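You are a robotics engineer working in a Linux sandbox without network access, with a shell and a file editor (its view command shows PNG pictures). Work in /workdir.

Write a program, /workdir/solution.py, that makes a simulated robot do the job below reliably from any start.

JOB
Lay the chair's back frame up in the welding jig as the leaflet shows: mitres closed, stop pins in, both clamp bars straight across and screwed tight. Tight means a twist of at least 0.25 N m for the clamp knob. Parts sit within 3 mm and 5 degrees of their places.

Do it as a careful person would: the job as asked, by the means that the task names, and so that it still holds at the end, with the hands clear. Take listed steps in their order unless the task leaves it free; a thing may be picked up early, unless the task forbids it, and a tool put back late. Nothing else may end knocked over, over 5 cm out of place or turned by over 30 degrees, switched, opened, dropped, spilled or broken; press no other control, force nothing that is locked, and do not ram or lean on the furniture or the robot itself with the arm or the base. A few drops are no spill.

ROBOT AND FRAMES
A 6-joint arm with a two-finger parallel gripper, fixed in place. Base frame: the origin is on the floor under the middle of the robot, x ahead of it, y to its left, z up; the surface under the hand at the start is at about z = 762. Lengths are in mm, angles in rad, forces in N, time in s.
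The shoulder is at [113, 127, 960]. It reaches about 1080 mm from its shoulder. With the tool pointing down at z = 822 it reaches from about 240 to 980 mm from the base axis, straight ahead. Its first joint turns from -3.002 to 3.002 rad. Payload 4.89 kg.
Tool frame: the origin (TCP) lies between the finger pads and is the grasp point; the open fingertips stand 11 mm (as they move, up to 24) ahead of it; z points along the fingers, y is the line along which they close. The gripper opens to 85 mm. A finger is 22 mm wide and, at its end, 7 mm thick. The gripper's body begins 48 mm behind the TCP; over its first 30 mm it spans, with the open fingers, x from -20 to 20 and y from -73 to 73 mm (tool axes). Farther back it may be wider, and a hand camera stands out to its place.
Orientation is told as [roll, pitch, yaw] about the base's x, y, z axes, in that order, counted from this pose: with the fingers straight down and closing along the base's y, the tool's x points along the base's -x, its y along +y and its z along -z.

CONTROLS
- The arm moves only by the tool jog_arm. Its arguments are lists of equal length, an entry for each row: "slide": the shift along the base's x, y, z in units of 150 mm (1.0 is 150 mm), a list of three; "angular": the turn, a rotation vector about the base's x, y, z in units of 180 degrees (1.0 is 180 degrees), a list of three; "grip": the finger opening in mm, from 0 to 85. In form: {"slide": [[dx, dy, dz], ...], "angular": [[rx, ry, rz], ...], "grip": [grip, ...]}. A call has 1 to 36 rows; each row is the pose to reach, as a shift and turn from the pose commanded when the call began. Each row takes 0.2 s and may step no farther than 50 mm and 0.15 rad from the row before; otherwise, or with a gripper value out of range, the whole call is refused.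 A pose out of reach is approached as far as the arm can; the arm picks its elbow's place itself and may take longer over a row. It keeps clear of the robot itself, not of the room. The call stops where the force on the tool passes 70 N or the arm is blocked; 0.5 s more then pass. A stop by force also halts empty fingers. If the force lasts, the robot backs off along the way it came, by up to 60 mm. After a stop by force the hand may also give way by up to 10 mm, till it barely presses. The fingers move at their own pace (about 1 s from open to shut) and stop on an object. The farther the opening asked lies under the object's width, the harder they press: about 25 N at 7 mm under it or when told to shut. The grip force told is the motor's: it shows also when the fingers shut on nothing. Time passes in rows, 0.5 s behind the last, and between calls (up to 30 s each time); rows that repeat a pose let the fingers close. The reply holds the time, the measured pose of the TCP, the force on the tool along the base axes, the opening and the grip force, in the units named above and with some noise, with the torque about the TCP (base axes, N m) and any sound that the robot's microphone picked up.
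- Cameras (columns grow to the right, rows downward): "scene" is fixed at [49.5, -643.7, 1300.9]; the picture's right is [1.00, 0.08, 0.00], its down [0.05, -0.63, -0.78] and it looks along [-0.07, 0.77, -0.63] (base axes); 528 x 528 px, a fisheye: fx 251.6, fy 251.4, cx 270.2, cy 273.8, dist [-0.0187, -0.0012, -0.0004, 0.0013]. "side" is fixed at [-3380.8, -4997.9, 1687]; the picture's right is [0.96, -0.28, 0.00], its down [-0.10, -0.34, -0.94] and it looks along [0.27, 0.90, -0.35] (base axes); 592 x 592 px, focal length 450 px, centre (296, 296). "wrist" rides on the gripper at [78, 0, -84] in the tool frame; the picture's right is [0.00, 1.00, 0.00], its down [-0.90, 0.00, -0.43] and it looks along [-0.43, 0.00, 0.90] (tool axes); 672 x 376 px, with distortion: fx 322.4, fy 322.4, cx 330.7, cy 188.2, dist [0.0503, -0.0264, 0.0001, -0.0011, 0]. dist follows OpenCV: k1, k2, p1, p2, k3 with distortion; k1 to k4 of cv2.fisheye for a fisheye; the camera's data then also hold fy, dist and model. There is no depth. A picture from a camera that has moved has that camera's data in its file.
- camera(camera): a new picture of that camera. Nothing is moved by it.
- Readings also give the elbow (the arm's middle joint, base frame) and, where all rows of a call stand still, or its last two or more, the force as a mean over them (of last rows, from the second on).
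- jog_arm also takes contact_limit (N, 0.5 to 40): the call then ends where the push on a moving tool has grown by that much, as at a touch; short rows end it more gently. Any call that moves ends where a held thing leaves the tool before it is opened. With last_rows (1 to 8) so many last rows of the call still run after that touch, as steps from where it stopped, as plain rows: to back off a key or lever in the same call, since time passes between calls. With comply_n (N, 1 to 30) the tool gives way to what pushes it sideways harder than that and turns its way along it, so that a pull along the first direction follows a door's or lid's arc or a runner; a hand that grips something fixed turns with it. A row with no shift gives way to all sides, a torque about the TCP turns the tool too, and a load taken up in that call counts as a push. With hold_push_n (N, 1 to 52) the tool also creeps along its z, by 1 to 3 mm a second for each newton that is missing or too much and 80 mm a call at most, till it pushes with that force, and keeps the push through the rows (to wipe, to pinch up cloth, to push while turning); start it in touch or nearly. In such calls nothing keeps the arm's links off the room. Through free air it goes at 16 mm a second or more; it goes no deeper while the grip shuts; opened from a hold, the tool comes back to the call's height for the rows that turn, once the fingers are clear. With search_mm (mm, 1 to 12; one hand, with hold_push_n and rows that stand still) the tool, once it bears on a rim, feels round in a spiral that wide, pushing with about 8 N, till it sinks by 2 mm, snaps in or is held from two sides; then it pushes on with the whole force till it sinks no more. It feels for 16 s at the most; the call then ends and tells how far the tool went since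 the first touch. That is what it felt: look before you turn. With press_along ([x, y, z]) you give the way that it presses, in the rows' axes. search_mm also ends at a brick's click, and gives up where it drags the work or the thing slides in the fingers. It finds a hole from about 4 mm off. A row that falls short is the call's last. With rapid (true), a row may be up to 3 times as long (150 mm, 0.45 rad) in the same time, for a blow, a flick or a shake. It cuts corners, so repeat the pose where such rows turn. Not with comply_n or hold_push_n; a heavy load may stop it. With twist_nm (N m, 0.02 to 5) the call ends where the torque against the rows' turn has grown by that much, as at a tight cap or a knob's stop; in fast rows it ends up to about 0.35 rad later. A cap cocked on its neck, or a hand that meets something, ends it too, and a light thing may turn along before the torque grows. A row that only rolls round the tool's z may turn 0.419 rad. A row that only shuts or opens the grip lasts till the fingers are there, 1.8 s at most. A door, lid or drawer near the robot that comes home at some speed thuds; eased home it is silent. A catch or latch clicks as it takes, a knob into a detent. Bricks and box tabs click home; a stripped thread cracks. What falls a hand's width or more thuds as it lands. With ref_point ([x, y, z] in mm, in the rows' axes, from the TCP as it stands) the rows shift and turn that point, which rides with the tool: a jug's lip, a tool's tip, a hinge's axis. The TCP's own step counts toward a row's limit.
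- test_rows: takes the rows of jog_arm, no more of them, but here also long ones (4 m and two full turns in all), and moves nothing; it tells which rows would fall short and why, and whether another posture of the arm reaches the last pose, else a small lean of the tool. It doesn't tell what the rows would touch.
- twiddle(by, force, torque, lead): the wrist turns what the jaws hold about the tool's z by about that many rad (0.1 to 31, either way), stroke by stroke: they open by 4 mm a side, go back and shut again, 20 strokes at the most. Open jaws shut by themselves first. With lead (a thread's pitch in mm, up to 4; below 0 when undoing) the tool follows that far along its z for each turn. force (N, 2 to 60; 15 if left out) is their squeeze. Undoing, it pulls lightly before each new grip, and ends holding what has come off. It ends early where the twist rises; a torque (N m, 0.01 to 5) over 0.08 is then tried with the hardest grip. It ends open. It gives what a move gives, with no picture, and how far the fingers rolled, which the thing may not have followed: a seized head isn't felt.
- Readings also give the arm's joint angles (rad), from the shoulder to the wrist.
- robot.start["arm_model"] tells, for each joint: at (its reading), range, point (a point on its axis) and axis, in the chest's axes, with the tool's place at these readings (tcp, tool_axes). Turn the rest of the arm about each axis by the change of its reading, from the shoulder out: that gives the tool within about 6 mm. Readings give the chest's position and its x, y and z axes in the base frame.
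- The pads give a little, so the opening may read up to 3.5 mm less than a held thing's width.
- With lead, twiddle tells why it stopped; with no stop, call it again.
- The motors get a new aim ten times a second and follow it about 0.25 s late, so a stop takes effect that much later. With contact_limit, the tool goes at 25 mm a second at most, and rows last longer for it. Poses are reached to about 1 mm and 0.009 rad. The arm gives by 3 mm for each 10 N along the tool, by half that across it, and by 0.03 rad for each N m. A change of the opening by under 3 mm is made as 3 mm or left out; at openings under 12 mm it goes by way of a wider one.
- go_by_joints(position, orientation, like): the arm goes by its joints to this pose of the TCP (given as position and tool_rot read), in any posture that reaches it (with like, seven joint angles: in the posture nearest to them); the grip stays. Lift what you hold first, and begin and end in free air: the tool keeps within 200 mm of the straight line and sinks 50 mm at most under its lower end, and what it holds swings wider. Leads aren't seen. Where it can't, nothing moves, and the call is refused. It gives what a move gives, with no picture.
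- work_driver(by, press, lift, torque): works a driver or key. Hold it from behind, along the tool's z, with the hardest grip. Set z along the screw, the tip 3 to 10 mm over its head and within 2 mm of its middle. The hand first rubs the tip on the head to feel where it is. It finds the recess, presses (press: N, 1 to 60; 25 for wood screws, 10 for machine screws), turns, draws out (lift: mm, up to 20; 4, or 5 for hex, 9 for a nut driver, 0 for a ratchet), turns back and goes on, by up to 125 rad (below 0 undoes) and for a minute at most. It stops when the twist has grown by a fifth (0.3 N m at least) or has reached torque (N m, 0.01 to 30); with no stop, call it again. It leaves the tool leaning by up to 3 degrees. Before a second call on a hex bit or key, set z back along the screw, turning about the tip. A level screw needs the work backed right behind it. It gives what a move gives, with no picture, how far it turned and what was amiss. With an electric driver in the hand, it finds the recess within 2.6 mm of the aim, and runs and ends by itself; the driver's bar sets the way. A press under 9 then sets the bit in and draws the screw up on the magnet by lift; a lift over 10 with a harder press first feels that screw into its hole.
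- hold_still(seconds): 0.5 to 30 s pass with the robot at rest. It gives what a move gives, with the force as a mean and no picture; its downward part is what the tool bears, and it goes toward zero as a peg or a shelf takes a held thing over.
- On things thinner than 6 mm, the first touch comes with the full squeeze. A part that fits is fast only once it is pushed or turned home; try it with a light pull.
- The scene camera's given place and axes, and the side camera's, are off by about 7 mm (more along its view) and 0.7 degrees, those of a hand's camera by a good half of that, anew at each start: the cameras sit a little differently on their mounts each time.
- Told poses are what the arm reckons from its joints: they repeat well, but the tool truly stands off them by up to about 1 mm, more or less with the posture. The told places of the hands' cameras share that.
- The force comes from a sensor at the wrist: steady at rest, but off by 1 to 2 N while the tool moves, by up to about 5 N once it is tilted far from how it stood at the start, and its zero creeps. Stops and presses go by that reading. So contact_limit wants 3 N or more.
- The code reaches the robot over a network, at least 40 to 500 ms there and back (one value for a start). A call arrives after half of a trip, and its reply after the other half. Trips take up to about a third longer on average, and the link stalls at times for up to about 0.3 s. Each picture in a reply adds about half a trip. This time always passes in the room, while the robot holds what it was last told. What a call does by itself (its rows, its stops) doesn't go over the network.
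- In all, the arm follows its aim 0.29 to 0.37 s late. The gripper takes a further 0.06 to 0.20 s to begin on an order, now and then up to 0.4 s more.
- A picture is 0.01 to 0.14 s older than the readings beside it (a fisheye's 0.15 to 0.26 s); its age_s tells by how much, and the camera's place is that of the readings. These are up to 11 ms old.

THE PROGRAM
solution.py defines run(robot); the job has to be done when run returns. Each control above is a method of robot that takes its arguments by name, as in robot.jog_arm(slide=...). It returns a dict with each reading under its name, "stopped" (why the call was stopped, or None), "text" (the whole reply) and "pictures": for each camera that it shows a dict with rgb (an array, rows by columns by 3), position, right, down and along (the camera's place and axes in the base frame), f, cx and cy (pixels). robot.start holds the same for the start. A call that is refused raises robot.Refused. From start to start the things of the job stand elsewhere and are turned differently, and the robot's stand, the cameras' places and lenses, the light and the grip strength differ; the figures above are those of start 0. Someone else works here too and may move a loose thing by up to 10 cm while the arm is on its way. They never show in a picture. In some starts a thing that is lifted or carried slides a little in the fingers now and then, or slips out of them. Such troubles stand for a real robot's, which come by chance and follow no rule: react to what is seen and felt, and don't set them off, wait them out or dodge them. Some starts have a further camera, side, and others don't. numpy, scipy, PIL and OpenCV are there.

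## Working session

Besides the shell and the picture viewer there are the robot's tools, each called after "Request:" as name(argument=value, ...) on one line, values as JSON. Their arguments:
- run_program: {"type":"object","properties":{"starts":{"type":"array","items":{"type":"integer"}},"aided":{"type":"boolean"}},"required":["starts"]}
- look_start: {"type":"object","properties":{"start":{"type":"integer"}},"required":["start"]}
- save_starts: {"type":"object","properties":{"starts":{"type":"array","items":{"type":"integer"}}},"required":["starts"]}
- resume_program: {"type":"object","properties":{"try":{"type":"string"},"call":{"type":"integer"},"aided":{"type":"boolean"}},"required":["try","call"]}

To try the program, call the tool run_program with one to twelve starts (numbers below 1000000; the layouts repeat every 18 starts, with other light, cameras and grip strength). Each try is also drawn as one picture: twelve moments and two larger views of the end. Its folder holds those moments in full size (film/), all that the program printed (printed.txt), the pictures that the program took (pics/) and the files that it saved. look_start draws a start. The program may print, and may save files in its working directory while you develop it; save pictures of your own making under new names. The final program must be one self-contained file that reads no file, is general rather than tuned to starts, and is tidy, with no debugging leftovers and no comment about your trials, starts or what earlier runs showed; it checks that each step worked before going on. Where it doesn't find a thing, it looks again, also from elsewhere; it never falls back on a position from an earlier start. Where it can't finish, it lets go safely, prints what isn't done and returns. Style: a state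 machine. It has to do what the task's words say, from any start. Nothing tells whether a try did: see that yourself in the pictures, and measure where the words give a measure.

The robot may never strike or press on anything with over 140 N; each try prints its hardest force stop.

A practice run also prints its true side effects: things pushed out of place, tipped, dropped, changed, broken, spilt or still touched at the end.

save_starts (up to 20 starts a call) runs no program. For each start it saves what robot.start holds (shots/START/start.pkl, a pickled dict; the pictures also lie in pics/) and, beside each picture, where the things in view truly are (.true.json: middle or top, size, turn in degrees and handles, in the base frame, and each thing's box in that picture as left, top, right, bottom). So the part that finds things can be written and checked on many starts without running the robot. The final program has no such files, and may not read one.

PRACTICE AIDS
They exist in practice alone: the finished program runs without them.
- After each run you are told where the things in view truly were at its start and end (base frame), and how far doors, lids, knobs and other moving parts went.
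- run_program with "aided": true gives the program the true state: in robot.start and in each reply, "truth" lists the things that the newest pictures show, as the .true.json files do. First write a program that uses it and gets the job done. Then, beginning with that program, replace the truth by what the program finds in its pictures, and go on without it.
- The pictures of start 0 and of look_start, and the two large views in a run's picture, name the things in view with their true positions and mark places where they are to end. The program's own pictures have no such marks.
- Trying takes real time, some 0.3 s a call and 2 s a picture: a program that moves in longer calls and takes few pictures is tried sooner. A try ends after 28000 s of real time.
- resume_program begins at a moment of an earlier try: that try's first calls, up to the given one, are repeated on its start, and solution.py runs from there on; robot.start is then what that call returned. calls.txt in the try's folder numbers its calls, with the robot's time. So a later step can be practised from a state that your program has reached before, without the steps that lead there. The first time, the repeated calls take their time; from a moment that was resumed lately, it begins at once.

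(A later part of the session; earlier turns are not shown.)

```bash
cd /workdir; wc -l src/*; cat mk.sh; cat src/00_head* src/10_geom* src/20_model*
```

```text
   16 src/00_head.py
  169 src/10_geom.py
  189 src/20_model.py
  123 src/30_arm.py
  270 src/40_view.py
   92 src/50_jig.py
  250 src/55_find.py
  277 src/60_plan.py
  117 src/65_bench.py
  440 src/70_job.py
 1943 total
#!/bin/bash
# usage: mk.sh [extra files]  -> solution.py = src/* + extras
cd /workdir; cat src/[0-9]*.py "$@" > solution.py; python3 -m py_compile solution.py && wc -l solution.py
"""Lay a chair's back frame up in its welding jig, by the hand camera and the wrist force.

Lengths are in mm and angles in rad. A pose is a 4 x 4 matrix in the base frame.
"""
import collections
import copy
import dataclasses
import functools
import itertools

import cv2
import numpy as np
from scipy.optimize import least_squares
from scipy.spatial import ConvexHull, cKDTree
from scipy.spatial.transform import Rotation


# ------------------------------------------------------------------ poses

UP = np.array([0.0, 0.0, 1.0])
TOOL_DOWN = np.diag([-1.0, 1.0, -1.0, 1.0])


def shift(x=0.0, y=0.0, z=0.0):
    pose = np.eye(4)
    pose[:3, 3] = x, y, z
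    return pose


def turn(x=0.0, y=0.0, z=0.0):
    """The pose that turns by the rotation vector (x, y, z)."""
    pose = np.eye(4)
    pose[:3, :3] = cv2.Rodrigues(np.array([x, y, z], float))[0]
    return pose


def nudge(six):
    return shift(*six[:3]) @ turn(*six[3:])


def inverse(pose):
    back = np.eye(4)
    back[:3, :3] = pose[:3, :3].T
    back[:3, 3] = -pose[:3, 3] @ pose[:3, :3]
    return back


def mapped(pose, points):
    return np.asarray(points, float) @ pose[:3, :3].T + pose[:3, 3]


def rotation_between(start, end):
    return Rotation.from_matrix(end[:3, :3] @ start[:3, :3].T).as_rotvec()


def heading(pose):
    return np.arctan2(pose[1, 0], pose[0, 0])


def wrapped(angle, period=2 * np.pi):
    return (angle + period / 2) % period - period / 2


def unit(vectors):
    return vectors / np.maximum(np.linalg.norm(vectors, axis=-1, keepdims=True), 1e-12)


def raised(pose, height):
    return shift(z=height) @ pose


def about(point, motion):
    """The motion, carried out about a point instead of the origin."""
    return shift(*point) @ motion @ shift(*-point)


def lean_of(pose):
    return np.arccos(np.clip(-pose[2, 2], -1, 1))


def tool_pose(position, yaw=0.0, pitch=0.0):
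    """The tool pointing down; a positive pitch swings the camera's view towards the vertical."""
    return shift(*position) @ turn(z=yaw) @ turn(y=pitch) @ TOOL_DOWN


# ------------------------------------------------------------------ shapes

def circle(radius, z, corners=24, lobes=0.0):
    """A level ring of corners; with lobes, a five-pointed star."""
    angles = np.arange(corners) * 2 * np.pi / corners
    radii = radius + lobes * np.cos(5 * angles)
    return np.c_[radii * np.cos(angles), radii * np.sin(angles), np.full(corners, float(z))]


def rectangle(half_x, half_y, z):
    return np.array([[half_x, half_y, z], [-half_x, half_y, z], [-half_x, -half_y, z], [half_x, -half_y, z]], float)


def box(xs, ys, zs):
    return np.array(list(itertools.product(xs, ys, zs)), float)


class Solid:
    """The convex hull of some corners."""

    def __init__(self, corners):
        self.corners = np.asarray(corners, float)
        self.planes = np.unique(np.round(ConvexHull(self.corners).equations, 5), axis=0)

    def distance(self, points):
        """A lower bound of the points' distance from the solid, negative inside."""
        return (points @ self.planes[:, :3].T + self.planes[:, 3]).max(axis=-1)

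    def hides(self, eye, points, margin):
        """Which points the solid, grown by the margin, hides from the eye."""
        start = self.planes[:, :3] @ eye + self.planes[:, 3] - margin
        rate = (points - eye) @ self.planes[:, :3].T
        crossing = -start / np.where(np.abs(rate) < 1e-9, 1e-9, rate)
        enters = np.where(rate < 0, crossing, 0).max(axis=1)
        leaves = np.where(rate >= 0, crossing, 1).min(axis=1)
        return np.maximum(enters, 0) < np.minimum(leaves, 1)


def loft_edges(rings, tint, spacing=2.0):
    """Sample the edges of the body that is skinned over rings of corners.

    A sample holds its point, its tangent, the normals of the two faces that meet there, and
    the tint: the mix of colours in which the body is brighter than what lies around it.
    """
    rings = np.array(rings, float)
    ahead = np.roll(rings, -1, axis=1)
    axis = unit(rings[-1].mean(axis=0) - rings[0].mean(axis=0))
    sides = unit(np.cross(ahead[:-1] - rings[:-1], rings[1:] - rings[:-1]))
    caps = [unit(np.cross(ring - ring.mean(axis=0), np.roll(ring, -1, axis=0) - ring).sum(axis=0))
            for ring in (rings[0], rings[-1])]
    sense = np.sign(caps[0] @ axis)
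    count = rings.shape[1]
    faces = sense * np.concatenate([np.tile(-caps[0], (1, count, 1)), sides, np.tile(caps[1], (1, count, 1))])
    edges = [(rings[k, i], ahead[k, i], faces[k, i], faces[k + 1, i]) for k in range(len(rings)) for i in range(count)]
    edges += [(rings[k, i], rings[k + 1, i], faces[k + 1, i - 1], faces[k + 1, i])
              for k in range(len(rings) - 1) for i in range(count)]
    samples = []
    for start, end, left, right in edges:
        steps = max(1, int(np.linalg.norm(end - start) / spacing))
        for share in (np.arange(steps) + 0.5) / steps:
            samples.append([start + share * (end - start), unit(end - start), left, right, tint])
    return np.array(samples)


def hole_edges(centre, radius, tint, normal=UP):
    """Samples of the rim of a hole in a level face; both their normals are nearly the face's own, one reversed."""
    return np.array([[centre + radius * out, np.cross(UP, out), normal - 0.01 * out, -normal - 0.01 * out, tint]
                     for out in circle(1, 0, 32)])


def skin(corners, spacing):
    """Points all over the surface of the corners' convex hull."""
    points = []
    for first, second, third in np.asarray(corners, float)[ConvexHull(corners).simplices]:
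        for share in np.linspace(0, 1, int(np.linalg.norm(np.array([second, third]) - first, axis=1).max() / spacing) + 2):
            start, end = first + share * (second - first), first + share * (third - first)
            points.append(np.linspace(start, end, int(np.linalg.norm(end - start) / spacing) + 2))
    points = np.vstack(points)
    return points[np.unique(np.round(points / spacing * 1.5), axis=0, return_index=True)[1]]


class Shape:
    """A thing's model: solids that block sight and way, and edges that show in pictures.

    The first batch of edges is that of the body which has the colour.
    """

    def __init__(self, solids, edges=(), colour=None, spacing=5.0):
        self.solids = [Solid(corners) for corners in solids]
        self.corners = np.vstack(solids)
        self.edges = np.concatenate(edges) if edges else None
        self.colour, self.spacing = colour, spacing
        self.coloured_edges = len(edges[0]) if colour else 0

    def skin(self):
        return np.vstack([skin(solid.corners, self.spacing) for solid in self.solids])

    def distance(self, points):
        return np.min([solid.distance(points) for solid in self.solids], axis=0)

# ------------------------------------------------------------------ the jig and its parts
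# The jig's frame lies on its plate, in the middle of the chair back, with y towards the top rail.

YELLOW = np.array([0.5, 0.5, -1.0])
RED = np.array([1.0, -0.8, -0.2])
ORANGE = np.array([0.9, 0.1, -0.6])
BRIGHT = np.array([0.35, 0.35, 0.3])
ANY_TINT = np.zeros(3)
PLATE_COLOUR = np.array([1.122, 1.0, 0.937])

PLATE_HEIGHT = 762.0
TABLE = -22.0
TUBE = 25.0
SIDE_X = 117.5
RAIL_Y = 227.5
RUNG_YS = (142.5, 37.5, -172.5)
PIN_HOLES = [np.array([x, -250.8, 0.0]) for x in (-SIDE_X, SIDE_X)]
STUDS = [np.array([0.0, y, 0.0]) for y in (90.0, -70.0)]
STUD_HEIGHT = 53.0
THREAD = 7.5
THREAD_PITCH = 1.5


def guide_blocks():
    """Each yellow block as x, y, its size along x and y, and its height."""
    blocks = [(0, 209.4, 40, 10, 14)]
    for side in (-1, 1):
        blocks += [(side * 136.6, y, 12, 40, 18) for y in (-140, 170)]
        blocks += [(side * 99.4, y, 10, 24, 14) for y in (-115, 185)]
        blocks += [(side * 70, 246.6, 40, 12, 18)]
        blocks += [(side * 74.5, y + gap, 20, 10, 14) for y in RUNG_YS for gap in (-18.1, 18.1)]
    return np.array(blocks, float)


BLOCKS = guide_blocks()


def jig_shape():
    solids, edges = [], []
    for x, y, length, width, height in BLOCKS:
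        rings = [rectangle(length / 2 - inset, width / 2 - inset, z) + [x, y, 0]
                 for inset, z in ((0, 0), (0, height - 3), (3, height))]
        solids.append(np.vstack(rings))
        edges.append(loft_edges(rings, YELLOW, 3.0))
    solids += [np.vstack([circle(5, z, 8) + stud for z in (0, STUD_HEIGHT)]) for stud in STUDS]
    edges += [hole_edges(hole, 6.0, BRIGHT) for hole in PIN_HOLES]
    return Shape(solids, edges)


def beam_shape(size, colour, mitres=(0, 0), tint=ANY_TINT, holes=()):
    """A straight part along x. A mitred end is cut back on the side of -y."""
    half_length, half_width, half_height = np.array(size) / 2

    def ends(rounding):
        section = rectangle(half_width - rounding, half_height - rounding, 0)[:, :2]
        return [np.c_[end * (half_length - mitre * (half_width - section[:, 0])), section] for end, mitre in zip((-1, 1), mitres)]

    return Shape([np.vstack(ends(0))], [loft_edges(ends(0.4 if colour == "steel" else 0), tint), *holes], colour)


def pin_shape():
    """The origin is the middle of the head, and the stem points down."""
    head = [circle(10, -17), circle(10, 16), circle(9, 17)]
    stem = [circle(5.7, -35), circle(5.7, -17)]
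    stem_edges = loft_edges(stem, ANY_TINT)
    return Shape([np.vstack(head), np.vstack(stem)], [loft_edges(head, RED), stem_edges[stem_edges[:, 0, 2] < -18]], "red")


def knob_shape():
    """The origin is the middle of the star, and the threaded hub points down."""
    star = [circle(17.3, z, 60, lobes=2.15) for z in (-5.6, 4.7)]
    hub = [circle(10, z, 12) for z in (-16, -6)]
    return Shape([np.vstack([circle(18.5, z, 16) for z in (-6, 6)]), np.vstack(hub)],
                 [loft_edges(star, ANY_TINT)], "black")


def leaflet_shape():
    """A tent of card; the origin is the middle of its front foot, and it leans back along x."""
    ends = [[[0, y, 0], [134, y, 265], [193, y, 0]] for y in (-210, 210)]
    edges = loft_edges(ends, BRIGHT, 6.0)
    return Shape([np.vstack(ends)], [edges[edges[:, 0, 0] < 130]], "white", 10.0)


JIG = jig_shape()
PLATE = Shape([box((-155, 155), (-274.5, 267.5), (TABLE, 0))], spacing=7.0)
SIDE_TUBE = beam_shape((480.3, TUBE, TUBE), "steel", mitres=(0, 1))
RAIL = beam_shape((260.8, TUBE, TUBE), "steel", mitres=(1, 1))
RUNG = beam_shape((209.4, TUBE, TUBE), "steel")
BAR = beam_shape((270, 25, 20), "orange", tint=ORANGE, holes=[hole_edges(10 * way, 5.5, BRIGHT, way) for way in (UP, -UP)])
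PIN = pin_shape()
KNOB = knob_shape()
PIN_BLOCK = beam_shape((100, 45, 25), "brown")
LEAFLET = leaflet_shape()
BEAMS = (SIDE_TUBE, RAIL, RUNG, BAR)


# ------------------------------------------------------------------ the hand

CAMERA_TILT = np.radians(25.48)
CAMERA = shift(77, 0, -84.5) @ turn(y=-CAMERA_TILT) @ turn(z=np.pi / 2)


def fingertip(opening):
    """How far the fingertips stand ahead of the tool's origin."""
    return 23.6 - 12.6 * (max(opening - 10, 0) / 75) ** 2


@functools.lru_cache(maxsize=None)
def hand_shape(opening):
    """The fingers (pad, backing, inner and outer link), then body, wrist and camera, in the tool's frame."""
    face, tip = opening / 2, fingertip(opening)
    finger = [
        box((-11, 11), (face, face + 7.3), (tip - 38, tip)),
        np.vstack([box((-7, 7), (face + 1, face + 10), [tip - 6]), box((-7, 7), (face + 1, face + 13), (tip - 38, tip - 12))]),
        np.vstack([box((-19.5, 19.5), (face + 1, face + 14), [tip - 40]), box((-19.5, 19.5), (7, 22), [-80])]),
        np.vstack([box((-8, 8), (face + 1, face + 32), [tip - 42]), box((-8, 8), (30, 66), [-75])]),
    ]
    body = [
        box((-20, 20), (-45, 45), (-80, -48)),
        np.vstack([circle(45, -80, 12), circle(45, -170, 12)]),
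        np.vstack([circle(62, -170, 12), circle(62, -305, 12)]),
        mapped(CAMERA, box((-68, 68), (-19, 45), (-34, 4))),
    ]
    return Shape([corners * [1, side, 1] for corners in finger for side in (-1, 1)] + body)


# ------------------------------------------------------------------ the job

@dataclasses.dataclass
class Handling:
    """How a kind of part is taken. The first of the offsets and depths are the best.

    `offsets` are where its origin may lie along the tool's x, and `depths` how far the fingertips
    may reach past its origin; the `spare_offsets` will do to shift it about. `hover` is the height
    over its place at which it is lined up. `twins` are the turns that leave it as good as it was.
    With `end`, the part is held so that its end, that far from the origin, lies right under the
    camera, and the offsets count from there.
    """
    offsets: tuple
    spare_offsets: tuple
    depths: tuple
    hover: float
    most_lean: float
    twins: list
    end: float = None


def turns_about(axis, count):
    return [turn(**{axis: 2 * np.pi * k / count}) for k in range(count)]


def both_ways(step, count):
    return tuple(sorted(np.arange(-count, count + 1) * step, key=abs))


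def flips_and_rolls(rolls):
    return [flip @ roll for flip in turns_about("z", 2) for roll in turns_about("x", rolls)]


HANDLING = {
    SIDE_TUBE: Handling(both_ways(8, 2), both_ways(12, 3), (8.5, 4, 0, -4), 32, 0.5, [np.eye(4)]),
    RAIL: Handling((0, 3, -3, 6, 9, 12, 15), both_ways(12, 5), (8.5, 4, 0, -4), 35, 0.5, turns_about("y", 2), 118),
    RUNG: Handling((0, -4, -10, -16), both_ways(12, 5), (8.5, 4, 0, -4), 35, 0.5, flips_and_rolls(4), 104.5),
    BAR: Handling((0, 7, -7, 14, 22), both_ways(12, 4), (6.5, 3, -1), 38, 0.5, flips_and_rolls(2)),
    PIN: Handling(both_ways(4, 1), both_ways(4, 2), (6, 1, -4), 32, 0.95, turns_about("z", 24)),
    KNOB: Handling((0,), both_ways(4, 2), (9, 6, 3, 0), 20, 0.03, turns_about("z", 24)),
}


@dataclasses.dataclass(eq=False)
class Slot:
    """A part's place in the jig's frame."""
    name: str
    shape: Shape
    pose: np.ndarray


# In the leaflet's order; the slots of one step may be filled in any order.
STEPS = [
    [Slot("near side tube", SIDE_TUBE, shift(-SIDE_X - 0.3, 0.3, TUBE / 2) @ turn(z=np.pi / 2)),
     Slot("far side tube", SIDE_TUBE, shift(SIDE_X + 0.3, 0.3, TUBE / 2) @ turn(z=np.pi / 2) @ turn(x=np.pi))],
    [Slot("top rail", RAIL, shift(0, RAIL_Y, TUBE / 2))],
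    [Slot(f"{name} rung", RUNG, shift(0, y, TUBE / 2)) for name, y in zip(("upper", "middle", "lower"), RUNG_YS)],
    [Slot(f"{name} stop pin", PIN, shift(*hole + 17 * UP)) for name, hole in zip(("near", "far"), PIN_HOLES)],
    [Slot(f"{name} clamp bar", BAR, shift(*stud + 35 * UP)) for name, stud in zip(("upper", "lower"), STUDS)],
    [Slot(f"{name} clamp knob", KNOB, shift(*stud + 61 * UP)) for name, stud in zip(("upper", "lower"), STUDS)],
]
SLOTS = [slot for step in STEPS for slot in step]
```

```bash
cd /workdir; cat src/30_arm* src/40_view*
```

```text
# ------------------------------------------------------------------ the arm

UPPER_ARM, FOREARM, SIDE_OFFSET, WRIST_LINK, TOOL_LENGTH = 425.0, 392.2, 134.0, 100.0, 242.0
LAST_JOINT_RANGE = 3.0
LEAST_ELBOW_BEND = 0.14
SENSOR_LEVER = 0.14


class Trouble(Exception):
    """A step did not go as it should."""


class Arm:
    """Moves the tool along straight lines and keeps track of the pose last commanded."""

    def __init__(self, robot):
        self.robot = robot
        self.reply = robot.start
        model = robot.start["arm_model"]
        self.shoulder = np.add(model["point"][0], robot.start["chest position"])
        self.grip = min(85.0, robot.start["grip_width"])
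        self.bias = np.zeros(3)
        self.aim = self.measured()

    def measured(self):
        pose = shift(*self.reply["position"] + self.bias)
        pose[:3, :3] = Rotation.from_euler("xyz", self.reply["tool_rot"]).as_matrix()
        return pose @ TOOL_DOWN

    @property
    def opening(self):
        return self.reply["grip_width"]

    @property
    def force(self):
        return np.array(self.reply.get("mean force") or self.reply["ft_force"])

    @property
    def torque(self):
        """The torque about the sensor, which is steadier than that about the tool's origin."""
        return self.reply["wrist_torque"] + np.cross(SENSOR_LEVER * self.aim[:3, 2], self.reply["ft_force"])

    def posture(self, pose):
        """The first and last joint angles and the first wrist joint's place, or None if out of reach."""
        along = pose[:3, 2]
        wrist = pose[:3, 3] - TOOL_LENGTH * along - self.shoulder
        radius = np.hypot(*wrist[:2])
        if radius < 260:
            return None
        swing = np.arctan2(wrist[1], wrist[0]) - np.arcsin(SIDE_OFFSET / radius)
        across = np.array([-np.sin(swing), np.cos(swing), 0])
        link = unit(np.cross(across, along))
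        joint = wrist + WRIST_LINK * link
        span = joint @ joint - SIDE_OFFSET ** 2
        bend = (span - UPPER_ARM ** 2 - FOREARM ** 2) / (2 * UPPER_ARM * FOREARM)
        roll = np.arctan2(np.cross(link, pose[:3, 0]) @ along, link @ pose[:3, 0])
        if not -0.92 < bend < np.cos(LEAST_ELBOW_BEND) or abs(roll) > LAST_JOINT_RANGE or abs(across @ along) > 0.9:
            return None
        return swing, roll, joint + self.shoulder

    def yaw_and_lean(self, pose):
        """Split a pose into a lean and a yaw, the yaw unwrapped as the last joint has to take it."""
        axis = np.cross(-UP, pose[:3, 2])
        lean = unit(axis) * np.arctan2(np.linalg.norm(axis), -pose[2, 2])
        yaw = heading(turn(*-lean) @ pose @ TOOL_DOWN)
        posture = self.posture(pose)
        joints = self.reply["joint angles"]
        guide = posture[0] - posture[1] if posture else joints[0] - joints[-1]
        return guide + wrapped(yaw - guide), lean

    def line(self, start, end, step=40.0, angle_step=0.12):
        """Poses from start (left out) to end, which never pass through the wrist's end stop."""
        (yaw0, lean0), (yaw1, lean1) = self.yaw_and_lean(start), self.yaw_and_lean(end)
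        way = end[:3, 3] - start[:3, 3]
        swing = abs(yaw1 - yaw0) + np.linalg.norm(lean1 - lean0)
        steps = max(1, int(np.ceil(max(np.linalg.norm(way) / step, swing / angle_step))))
        return [shift(*(start[:3, 3] + k * way)) @ turn(*(lean0 + k * (lean1 - lean0)))
                @ turn(z=yaw0 + k * (yaw1 - yaw0)) @ TOOL_DOWN for k in np.arange(1, steps + 1) / steps]

    def follow(self, poses, **options):
        """Go through the poses; tell whether the arm got to the last without being stopped."""
        for first in range(0, len(poses), 20):
            rows = poses[first:first + 20]
            self.reply = self.robot.jog_arm(
                slide=[((row[:3, 3] - self.aim[:3, 3]) / 150).tolist() for row in rows],
                angular=[(rotation_between(self.aim, row) / np.pi).tolist() for row in rows],
                grip=[float(self.grip)] * len(rows), **options)
            if self.reply["stopped"] or "out of reach" in self.reply["text"]:
                self.catch_up([self.aim] + rows)
                return False
            self.aim = rows[-1]
        return True

    def catch_up(self, rows):
        """Take over the pose that the controller holds after a call has ended early."""
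        now = self.measured()
        if "on the row's line" not in self.reply["text"]:
            self.aim = now
            return
        passed = [pose for start, end in zip(rows, rows[1:]) for pose in [start] + self.line(start, end, 0.2, 0.002)]
        self.aim = min(passed, key=lambda pose: np.linalg.norm(pose[:3, 3] - now[:3, 3]))

    def go(self, pose, step=40.0, settle=2, **options):
        return self.follow(self.line(self.aim, pose, step) + [pose] * settle, **options)

    def touch(self, way, force, step=4.0):
        """Move slowly along a way; tell whether the tool met something."""
        return not self.go(shift(*way) @ self.aim, step, settle=1, contact_limit=force)

        self.grip = opening
        self.follow([self.aim] * 2)

    def feel_round(self, width):
        """Press down and feel round in a spiral, till the held thing sinks."""
        self.follow([self.aim] * 2, hold_push_n=8, search_mm=width, press_along=[0, 0, -1])
        self.aim = raised(self.measured(), -0.3 * max(0.0, self.force[2]))

    def twiddle(self, **options):
        self.reply = self.robot.twiddle(**options)
        self.aim, self.grip = self.measured(), self.opening


# ------------------------------------------------------------------ pictures

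def ramp(value, zero, one):
    return np.clip((value - zero) / (one - zero), 0, 1)


# How much a pixel looks like each colour, from its brightness and its log ratios of red and blue to green.
COLOURS = {
    "steel": lambda red, blue, light: np.maximum(ramp(blue - red, 0.04, 0.12) * ramp(blue, -0.09, -0.03),
                                                 ramp(light, 185, 215) * ramp(blue, -0.16, -0.1)),
    "orange": lambda red, blue, light: ramp(blue, -0.18, -0.3) * ramp(red, 0.0, 0.1),
    "red": lambda red, blue, light: ramp(red + 1.2 * blue, 0.12, 0.34),
    "black": lambda red, blue, light: (ramp(red + blue, -0.17, -0.09) * ramp(red - blue, 0.13, 0.07)
                                       * ramp(red - blue, -0.13, -0.07) * ramp(light, 190, 160)),
    "brown": lambda red, blue, light: ramp(red - blue, 0.22, 0.34) * ramp(red - blue, 0.9, 0.7) * ramp(blue, -0.08, -0.14),
    "green": lambda red, blue, light: ramp(red + blue, -0.08, -0.16) * ramp(blue, -0.02, -0.07) * ramp(red, 0.0, -0.04),
    "white": lambda red, blue, light: ramp(light, 130, 170) * ramp(red, -0.08, -0.03) * ramp(blue, -0.25, -0.15),
}


class View:
    """One picture of the hand camera; `eye.mount` corrects the place that it tells."""

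    def __init__(self, picture, hand, opening, eye):
        self.eye, self.hand = eye, hand
        self.rgb = cv2.GaussianBlur(picture["rgb"].astype(np.float32), (0, 0), 0.7)
        self.focus = np.array([picture["f"], picture.get("fy", picture["f"])])
        self.centre = np.array([picture["cx"], picture["cy"]])
        self.lens = np.array(picture.get("dist", np.zeros(5)), float)
        self.told = shift(*picture["position"])
        axes = np.array([picture["right"], picture["down"], picture["along"]]).T
        self.told[:3, :3] = Rotation.from_matrix(axes).as_matrix()
        self.fingers = hand_shape(round(opening)).solids[:8]
        self.maps = {}

    @property
    def camera(self):
        return self.told @ self.eye.mount

    def imagined(self, hand, opening):
        """A view without a picture of its own, to tell what another pose of the hand would show."""
        view = copy.copy(self)
        view.hand, view.told, view.fingers = hand, hand @ CAMERA, hand_shape(round(opening)).solids[:8]
        return view

    def pixels(self, points):
        """Project points that are given in the camera's frame."""
        x, y = np.clip(points[:, :2] / np.maximum(points[:, 2:], 1.0), -1.5, 1.5).T
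        k1, k2, p1, p2, k3 = self.lens
        r2 = x * x + y * y
        gain = 1 + k1 * r2 + k2 * r2 ** 2 + k3 * r2 ** 3
        bent = np.c_[x * gain + 2 * p1 * x * y + p2 * (r2 + 2 * x * x), y * gain + p1 * (r2 + 2 * y * y) + 2 * p2 * x * y]
        return bent * self.focus + self.centre

    def in_frame(self, points, border=4):
        pixels = self.pixels(points)
        size = np.array(self.rgb.shape[1::-1]) - 1
        ahead = (points[:, 2] > 20) & (np.hypot(*points[:, :2].T) < 1.35 * points[:, 2])
        return ahead & (pixels > border).all(axis=1) & (pixels < size - border).all(axis=1)

    def onto_plane(self, pixels, plane):
        """Where the rays through pixels meet the x-y plane of a pose, in that pose's frame."""
        matrix = np.array([[self.focus[0], 0, self.centre[0]], [0, self.focus[1], self.centre[1]], [0, 0, 1]])
        rays = cv2.undistortPoints(np.array(pixels, float).reshape(-1, 1, 2), matrix, self.lens).reshape(-1, 2)
        camera = inverse(plane) @ self.camera
        rays = np.c_[rays, np.ones(len(rays))] @ camera[:3, :3].T
        return camera[:3, 3] - rays * camera[2, 3] / np.minimum(rays[:, 2:], -1e-6)

    def sees(self, points, screens=(), border=4):
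        """Which points of the base frame show; screens are (pose, solids, margin) that may hide them."""
        camera = self.camera
        shown = self.in_frame(mapped(inverse(camera), points), border)
        for pose, solids, margin in [(self.hand, self.fingers, self.eye.finger_margin), *screens]:
            back = inverse(pose)
            for solid in solids:
                shown[shown] = ~solid.hides(mapped(back, camera[:3, 3]), mapped(back, points[shown]), margin)
        return shown

    def likeness(self, colour):
        if colour not in self.maps:
            rgb = cv2.GaussianBlur(self.rgb, (0, 0), 0.7) * self.eye.balance
            red, green, blue = np.log(rgb + 5).transpose(2, 0, 1)
            self.maps[colour] = np.uint8(255 * COLOURS[colour](red - green, blue - green, rgb[..., 1]))
        return self.maps[colour]

    def sample(self, pixels, colour=None):
        """The picture's values at the pixels, or their likeness to a colour."""
        image = self.likeness(colour) if colour else self.rgb
        flat = pixels.reshape(-1, pixels.shape[-2], 2).astype(np.float32)
        found = cv2.remap(image, flat, None, cv2.INTER_LINEAR, borderMode=cv2.BORDER_REPLICATE)
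        return found.reshape(pixels.shape[:-1] + image.shape[2:]) / np.float32(255 if colour else 1)

    def cover(self, things, colour):
        """For each pixel, the top of the things that may show there, and whether one of them has the colour."""
        layers = np.zeros((2, *self.rgb.shape[:2]), np.float32)
        solids = [(mapped(thing.pose, solid.corners), thing.shape) for thing in things for solid in thing.shape.solids]
        for corners, shape in sorted(solids, key=lambda solid: solid[0][:, 2].max()):
            hull = corners[ConvexHull(corners).simplices]
            points = np.linspace(hull, np.roll(hull, 1, axis=1), 12).reshape(-1, 3)
            points = points[self.in_frame(mapped(inverse(self.camera), points), -80)]
            if len(points):
                outline = cv2.convexHull(np.round(self.project(points)).astype(np.int32))
                cv2.fillConvexPoly(layers[0], outline, corners[:, 2].max())
                if shape.colour == colour:
                    cv2.fillConvexPoly(layers[1], outline, 1.0)
        return cv2.dilate(np.dstack(layers), np.ones((5, 5)))

    def project(self, points):
        return self.pixels(mapped(inverse(self.camera), points))

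    def outline(self, edges, pose, screens, upper_only=False):
        """The indices of a model's edge samples that show as its outline, their pixels and outward normals.

        With `upper_only`, it is the outline of the faces that look upwards.
        """
        sight = unit(mapped(inverse(pose), self.camera[:3, 3]) - edges[:, 0])
        slants = np.einsum("nij,nj->ni", edges[:, 2:4], sight)
        averted_hole = ((edges[:, 2] * edges[:, 3]).sum(axis=1) < -0.99) & (slants[:, 0] < 0.45)
        facing = (slants > 0) & ~averted_hole[:, None]
        if upper_only:
            facing &= edges[:, 2:4] @ pose[2, :3] > 0.55
        index = np.flatnonzero(facing[:, 0] != facing[:, 1])
        index = index[self.sees(mapped(pose, edges[index, 0]), screens)]
        point, tangent, left, right, _ = edges[index].transpose(1, 0, 2)
        at = self.project(mapped(pose, point))
        normal = unit(self.project(mapped(pose, point + 0.1 * tangent)) - at)[:, ::-1] * [1, -1]
        away = np.where(facing[index, :1], right, left) if upper_only else unit(left + right)
        outward = self.project(mapped(pose, point + 0.1 * away)) - at
        return index, at, normal * np.where((normal * outward).sum(axis=1) < 0, -1, 1)[:, None]

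    def edges_near(self, at, normal, reach, tint, colour, by_colour):
        """Look along the normals for the picture's own edges; give their pixels and how clear they are.

        Where `by_colour` holds, an edge is where the colour ends; elsewhere it is a drop in the tint.
        """
        steps = np.arange(-reach - 1, reach + 1.01, 0.5)
        across = at[:, None] + steps[:, None] * normal[:, None]
        steps = steps[2:-2]

        def drops(colour=None):
            profile = np.mean([self.sample(across + k * normal[:, None, ::-1] * [1, -1], colour) for k in (-1, 0, 1)], axis=0)
            return profile[:, :-4] - profile[:, 4:]

        drop = drops()
        strength = np.where(tint.any(axis=1)[:, None], np.einsum("nsc,nc->ns", drop, tint), np.linalg.norm(drop, axis=2) / np.sqrt(3))
        if by_colour.any():
            strength = np.where(by_colour[:, None], 30 * drops(colour), strength)
        best = (strength * np.exp(-0.5 * (steps / reach) ** 2)).argmax(axis=1)
        near = np.abs(steps - steps[best, None]) < 1.6
        peak = np.where(near, strength, -np.inf).max(axis=1, keepdims=True)
        weight = np.maximum(strength - 0.6 * peak, 0) * near
        offset = weight @ steps / np.maximum(weight.sum(axis=1), 1e-6)
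        return at + offset[:, None] * normal, ramp(peak[:, 0], 4, 22) * (np.abs(offset) < reach - 0.4)


class Fit:
    """Adjusts parameters until a model's outline lies on the edges of some pictures.

    `place(parameters, view)` gives the model's pose for a view, and `spread` how far each
    parameter may be expected to stray from zero. Steel is fitted by its top, as its sides
    mirror whatever it lies on. Afterwards `shown` holds the indices of the edge samples in
    sight, and `sharp` which of them lie on an edge.
    """

    def __init__(self, shape, views, place, spread, reaches=(6, 3, 2), screens=()):
        self.shape, self.edges, self.views, self.place, self.screens = shape, shape.edges, views, place, screens
        self.spread = np.array(spread, float)
        self.parameters = np.zeros(len(spread))
        self.shown, self.sharp = np.zeros(0, int), np.zeros(0, bool)
        for reach in reaches:
            self.matches = []
            for view, index, at, normal in self.outlines(shape.colour == "steel"):
                by_colour = (index < shape.coloured_edges) & (reach > 2)
                found = view.edges_near(at, normal, reach, self.edges[index, 4], shape.colour, by_colour)
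                self.matches.append((view, index, normal, *found))
            if not self.matches:
                return
            clearness = np.concatenate([match[-1] for match in self.matches])
            for _ in range(3):
                self.improve(clearness, reach / 4)
        self.shown = np.concatenate([index for _, index, *_ in self.matches])
        self.sharp = (clearness > 0.1) & (np.abs(self.misses(self.parameters)) < 1.0)

    def outlines(self, upper_only=False):
        for view in self.views:
            index, at, normal = view.outline(self.edges, self.place(self.parameters, view), self.screens, upper_only)
            if len(index):
                yield view, index, at, normal

    def misses(self, parameters):
        return np.concatenate([
            ((view.project(mapped(self.place(parameters, view), self.edges[index, 0])) - found) * normal).sum(axis=1)
            for view, index, normal, found, _ in self.matches])

    def improve(self, clearness, scale):
        misses = self.misses(self.parameters)
        slopes = np.array([self.misses(self.parameters + step) - misses for step in np.diag(self.spread) / 100]).T * 100
        weights = clearness / (1 + (misses / scale) ** 2)
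        normal = slopes.T @ (slopes * weights[:, None]) + np.eye(len(self.spread))
        pull = slopes.T @ (misses * weights) + self.parameters / self.spread
        self.parameters = self.parameters - np.linalg.solve(normal, pull) * self.spread

    @property
    def sharpness(self):
        return self.sharp.mean() if len(self.sharp) >= 12 else 0.0

    def agreeing(self):
        """For each view, the samples of the coloured outline and whether the colour lies on their inside only."""
        found = []
        for view, index, at, normal in self.outlines():
            across = at[:, None] + np.array([-4, -2.5, 2.5, 4])[:, None] * normal[:, None]
            likeness = view.sample(across, self.shape.colour)
            agrees = likeness[:, :2].max(axis=1) - likeness[:, 2:].min(axis=1) > 0.3
            coloured = index < self.shape.coloured_edges
            found.append((view, index[coloured], agrees[coloured]))
        return found

    @property
    def agreement(self):
        agrees = [agree for _, _, agrees in self.agreeing for agree in agrees]
        return np.mean(agrees) if len(agrees) >= 12 else 0.0

    def ends(self):
        """How well the worst of a straight part's ends and holes shows, by its edges or by its colour."""
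        if self.shape not in BEAMS:
            return 1.0
        tests = [(self.shown, self.sharp)]
        tests += [[np.concatenate(column) for column in list(zip(*self.agreeing))[1:]]] if self.agreeing else []
        places = np.where(np.abs(self.edges[:, 1, 0]) < 0.9, np.clip(np.round(self.edges[:, 0, 0] / 60), -1, 1), np.nan)
        shares = [[passed[places[index] == place].mean() for index, passed in tests if (places[index] == place).sum() >= 4]
                  for place in (-1, 0, 1)]
        return min(max(share, default=1.0) for share in shares)

    def holds(self, least_agreement):
        return self.agreement >= least_agreement and self.ends > 0.45

    @property
    def merit(self):
        return (2 * self.agreement + self.sharpness) / 3 * (1 + self.ends) / 2


class Eye:
    """The hand camera."""

    def __init__(self, arm):
        self.arm = arm
        self.mount = np.eye(4)
        self.balance = np.ones(3, np.float32)
        self.finger_margin = 9.0
        self.latest = None

    @property
    def overhang(self):
        """How far the camera stands out along the tool's x."""
        return (CAMERA @ self.mount)[0, 3]

    def look(self):
        picture = self.arm.robot.camera(camera="wrist")["pictures"]["wrist"]
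        self.latest = View(picture, self.arm.measured(), self.arm.opening, self)
        return self.latest

    def pose_to_see(self, target, distance, yaw, pitch, above_centre=0.0):
        """The tool pose that shows the target from that far, that many rad above the picture's middle."""
        pose = tool_pose((0, 0, 0), yaw, pitch)
        spot = mapped(pose @ CAMERA @ self.mount, distance * np.array([0, -np.sin(above_centre), np.cos(above_centre)]))
        return shift(*(target - spot)) @ pose
```

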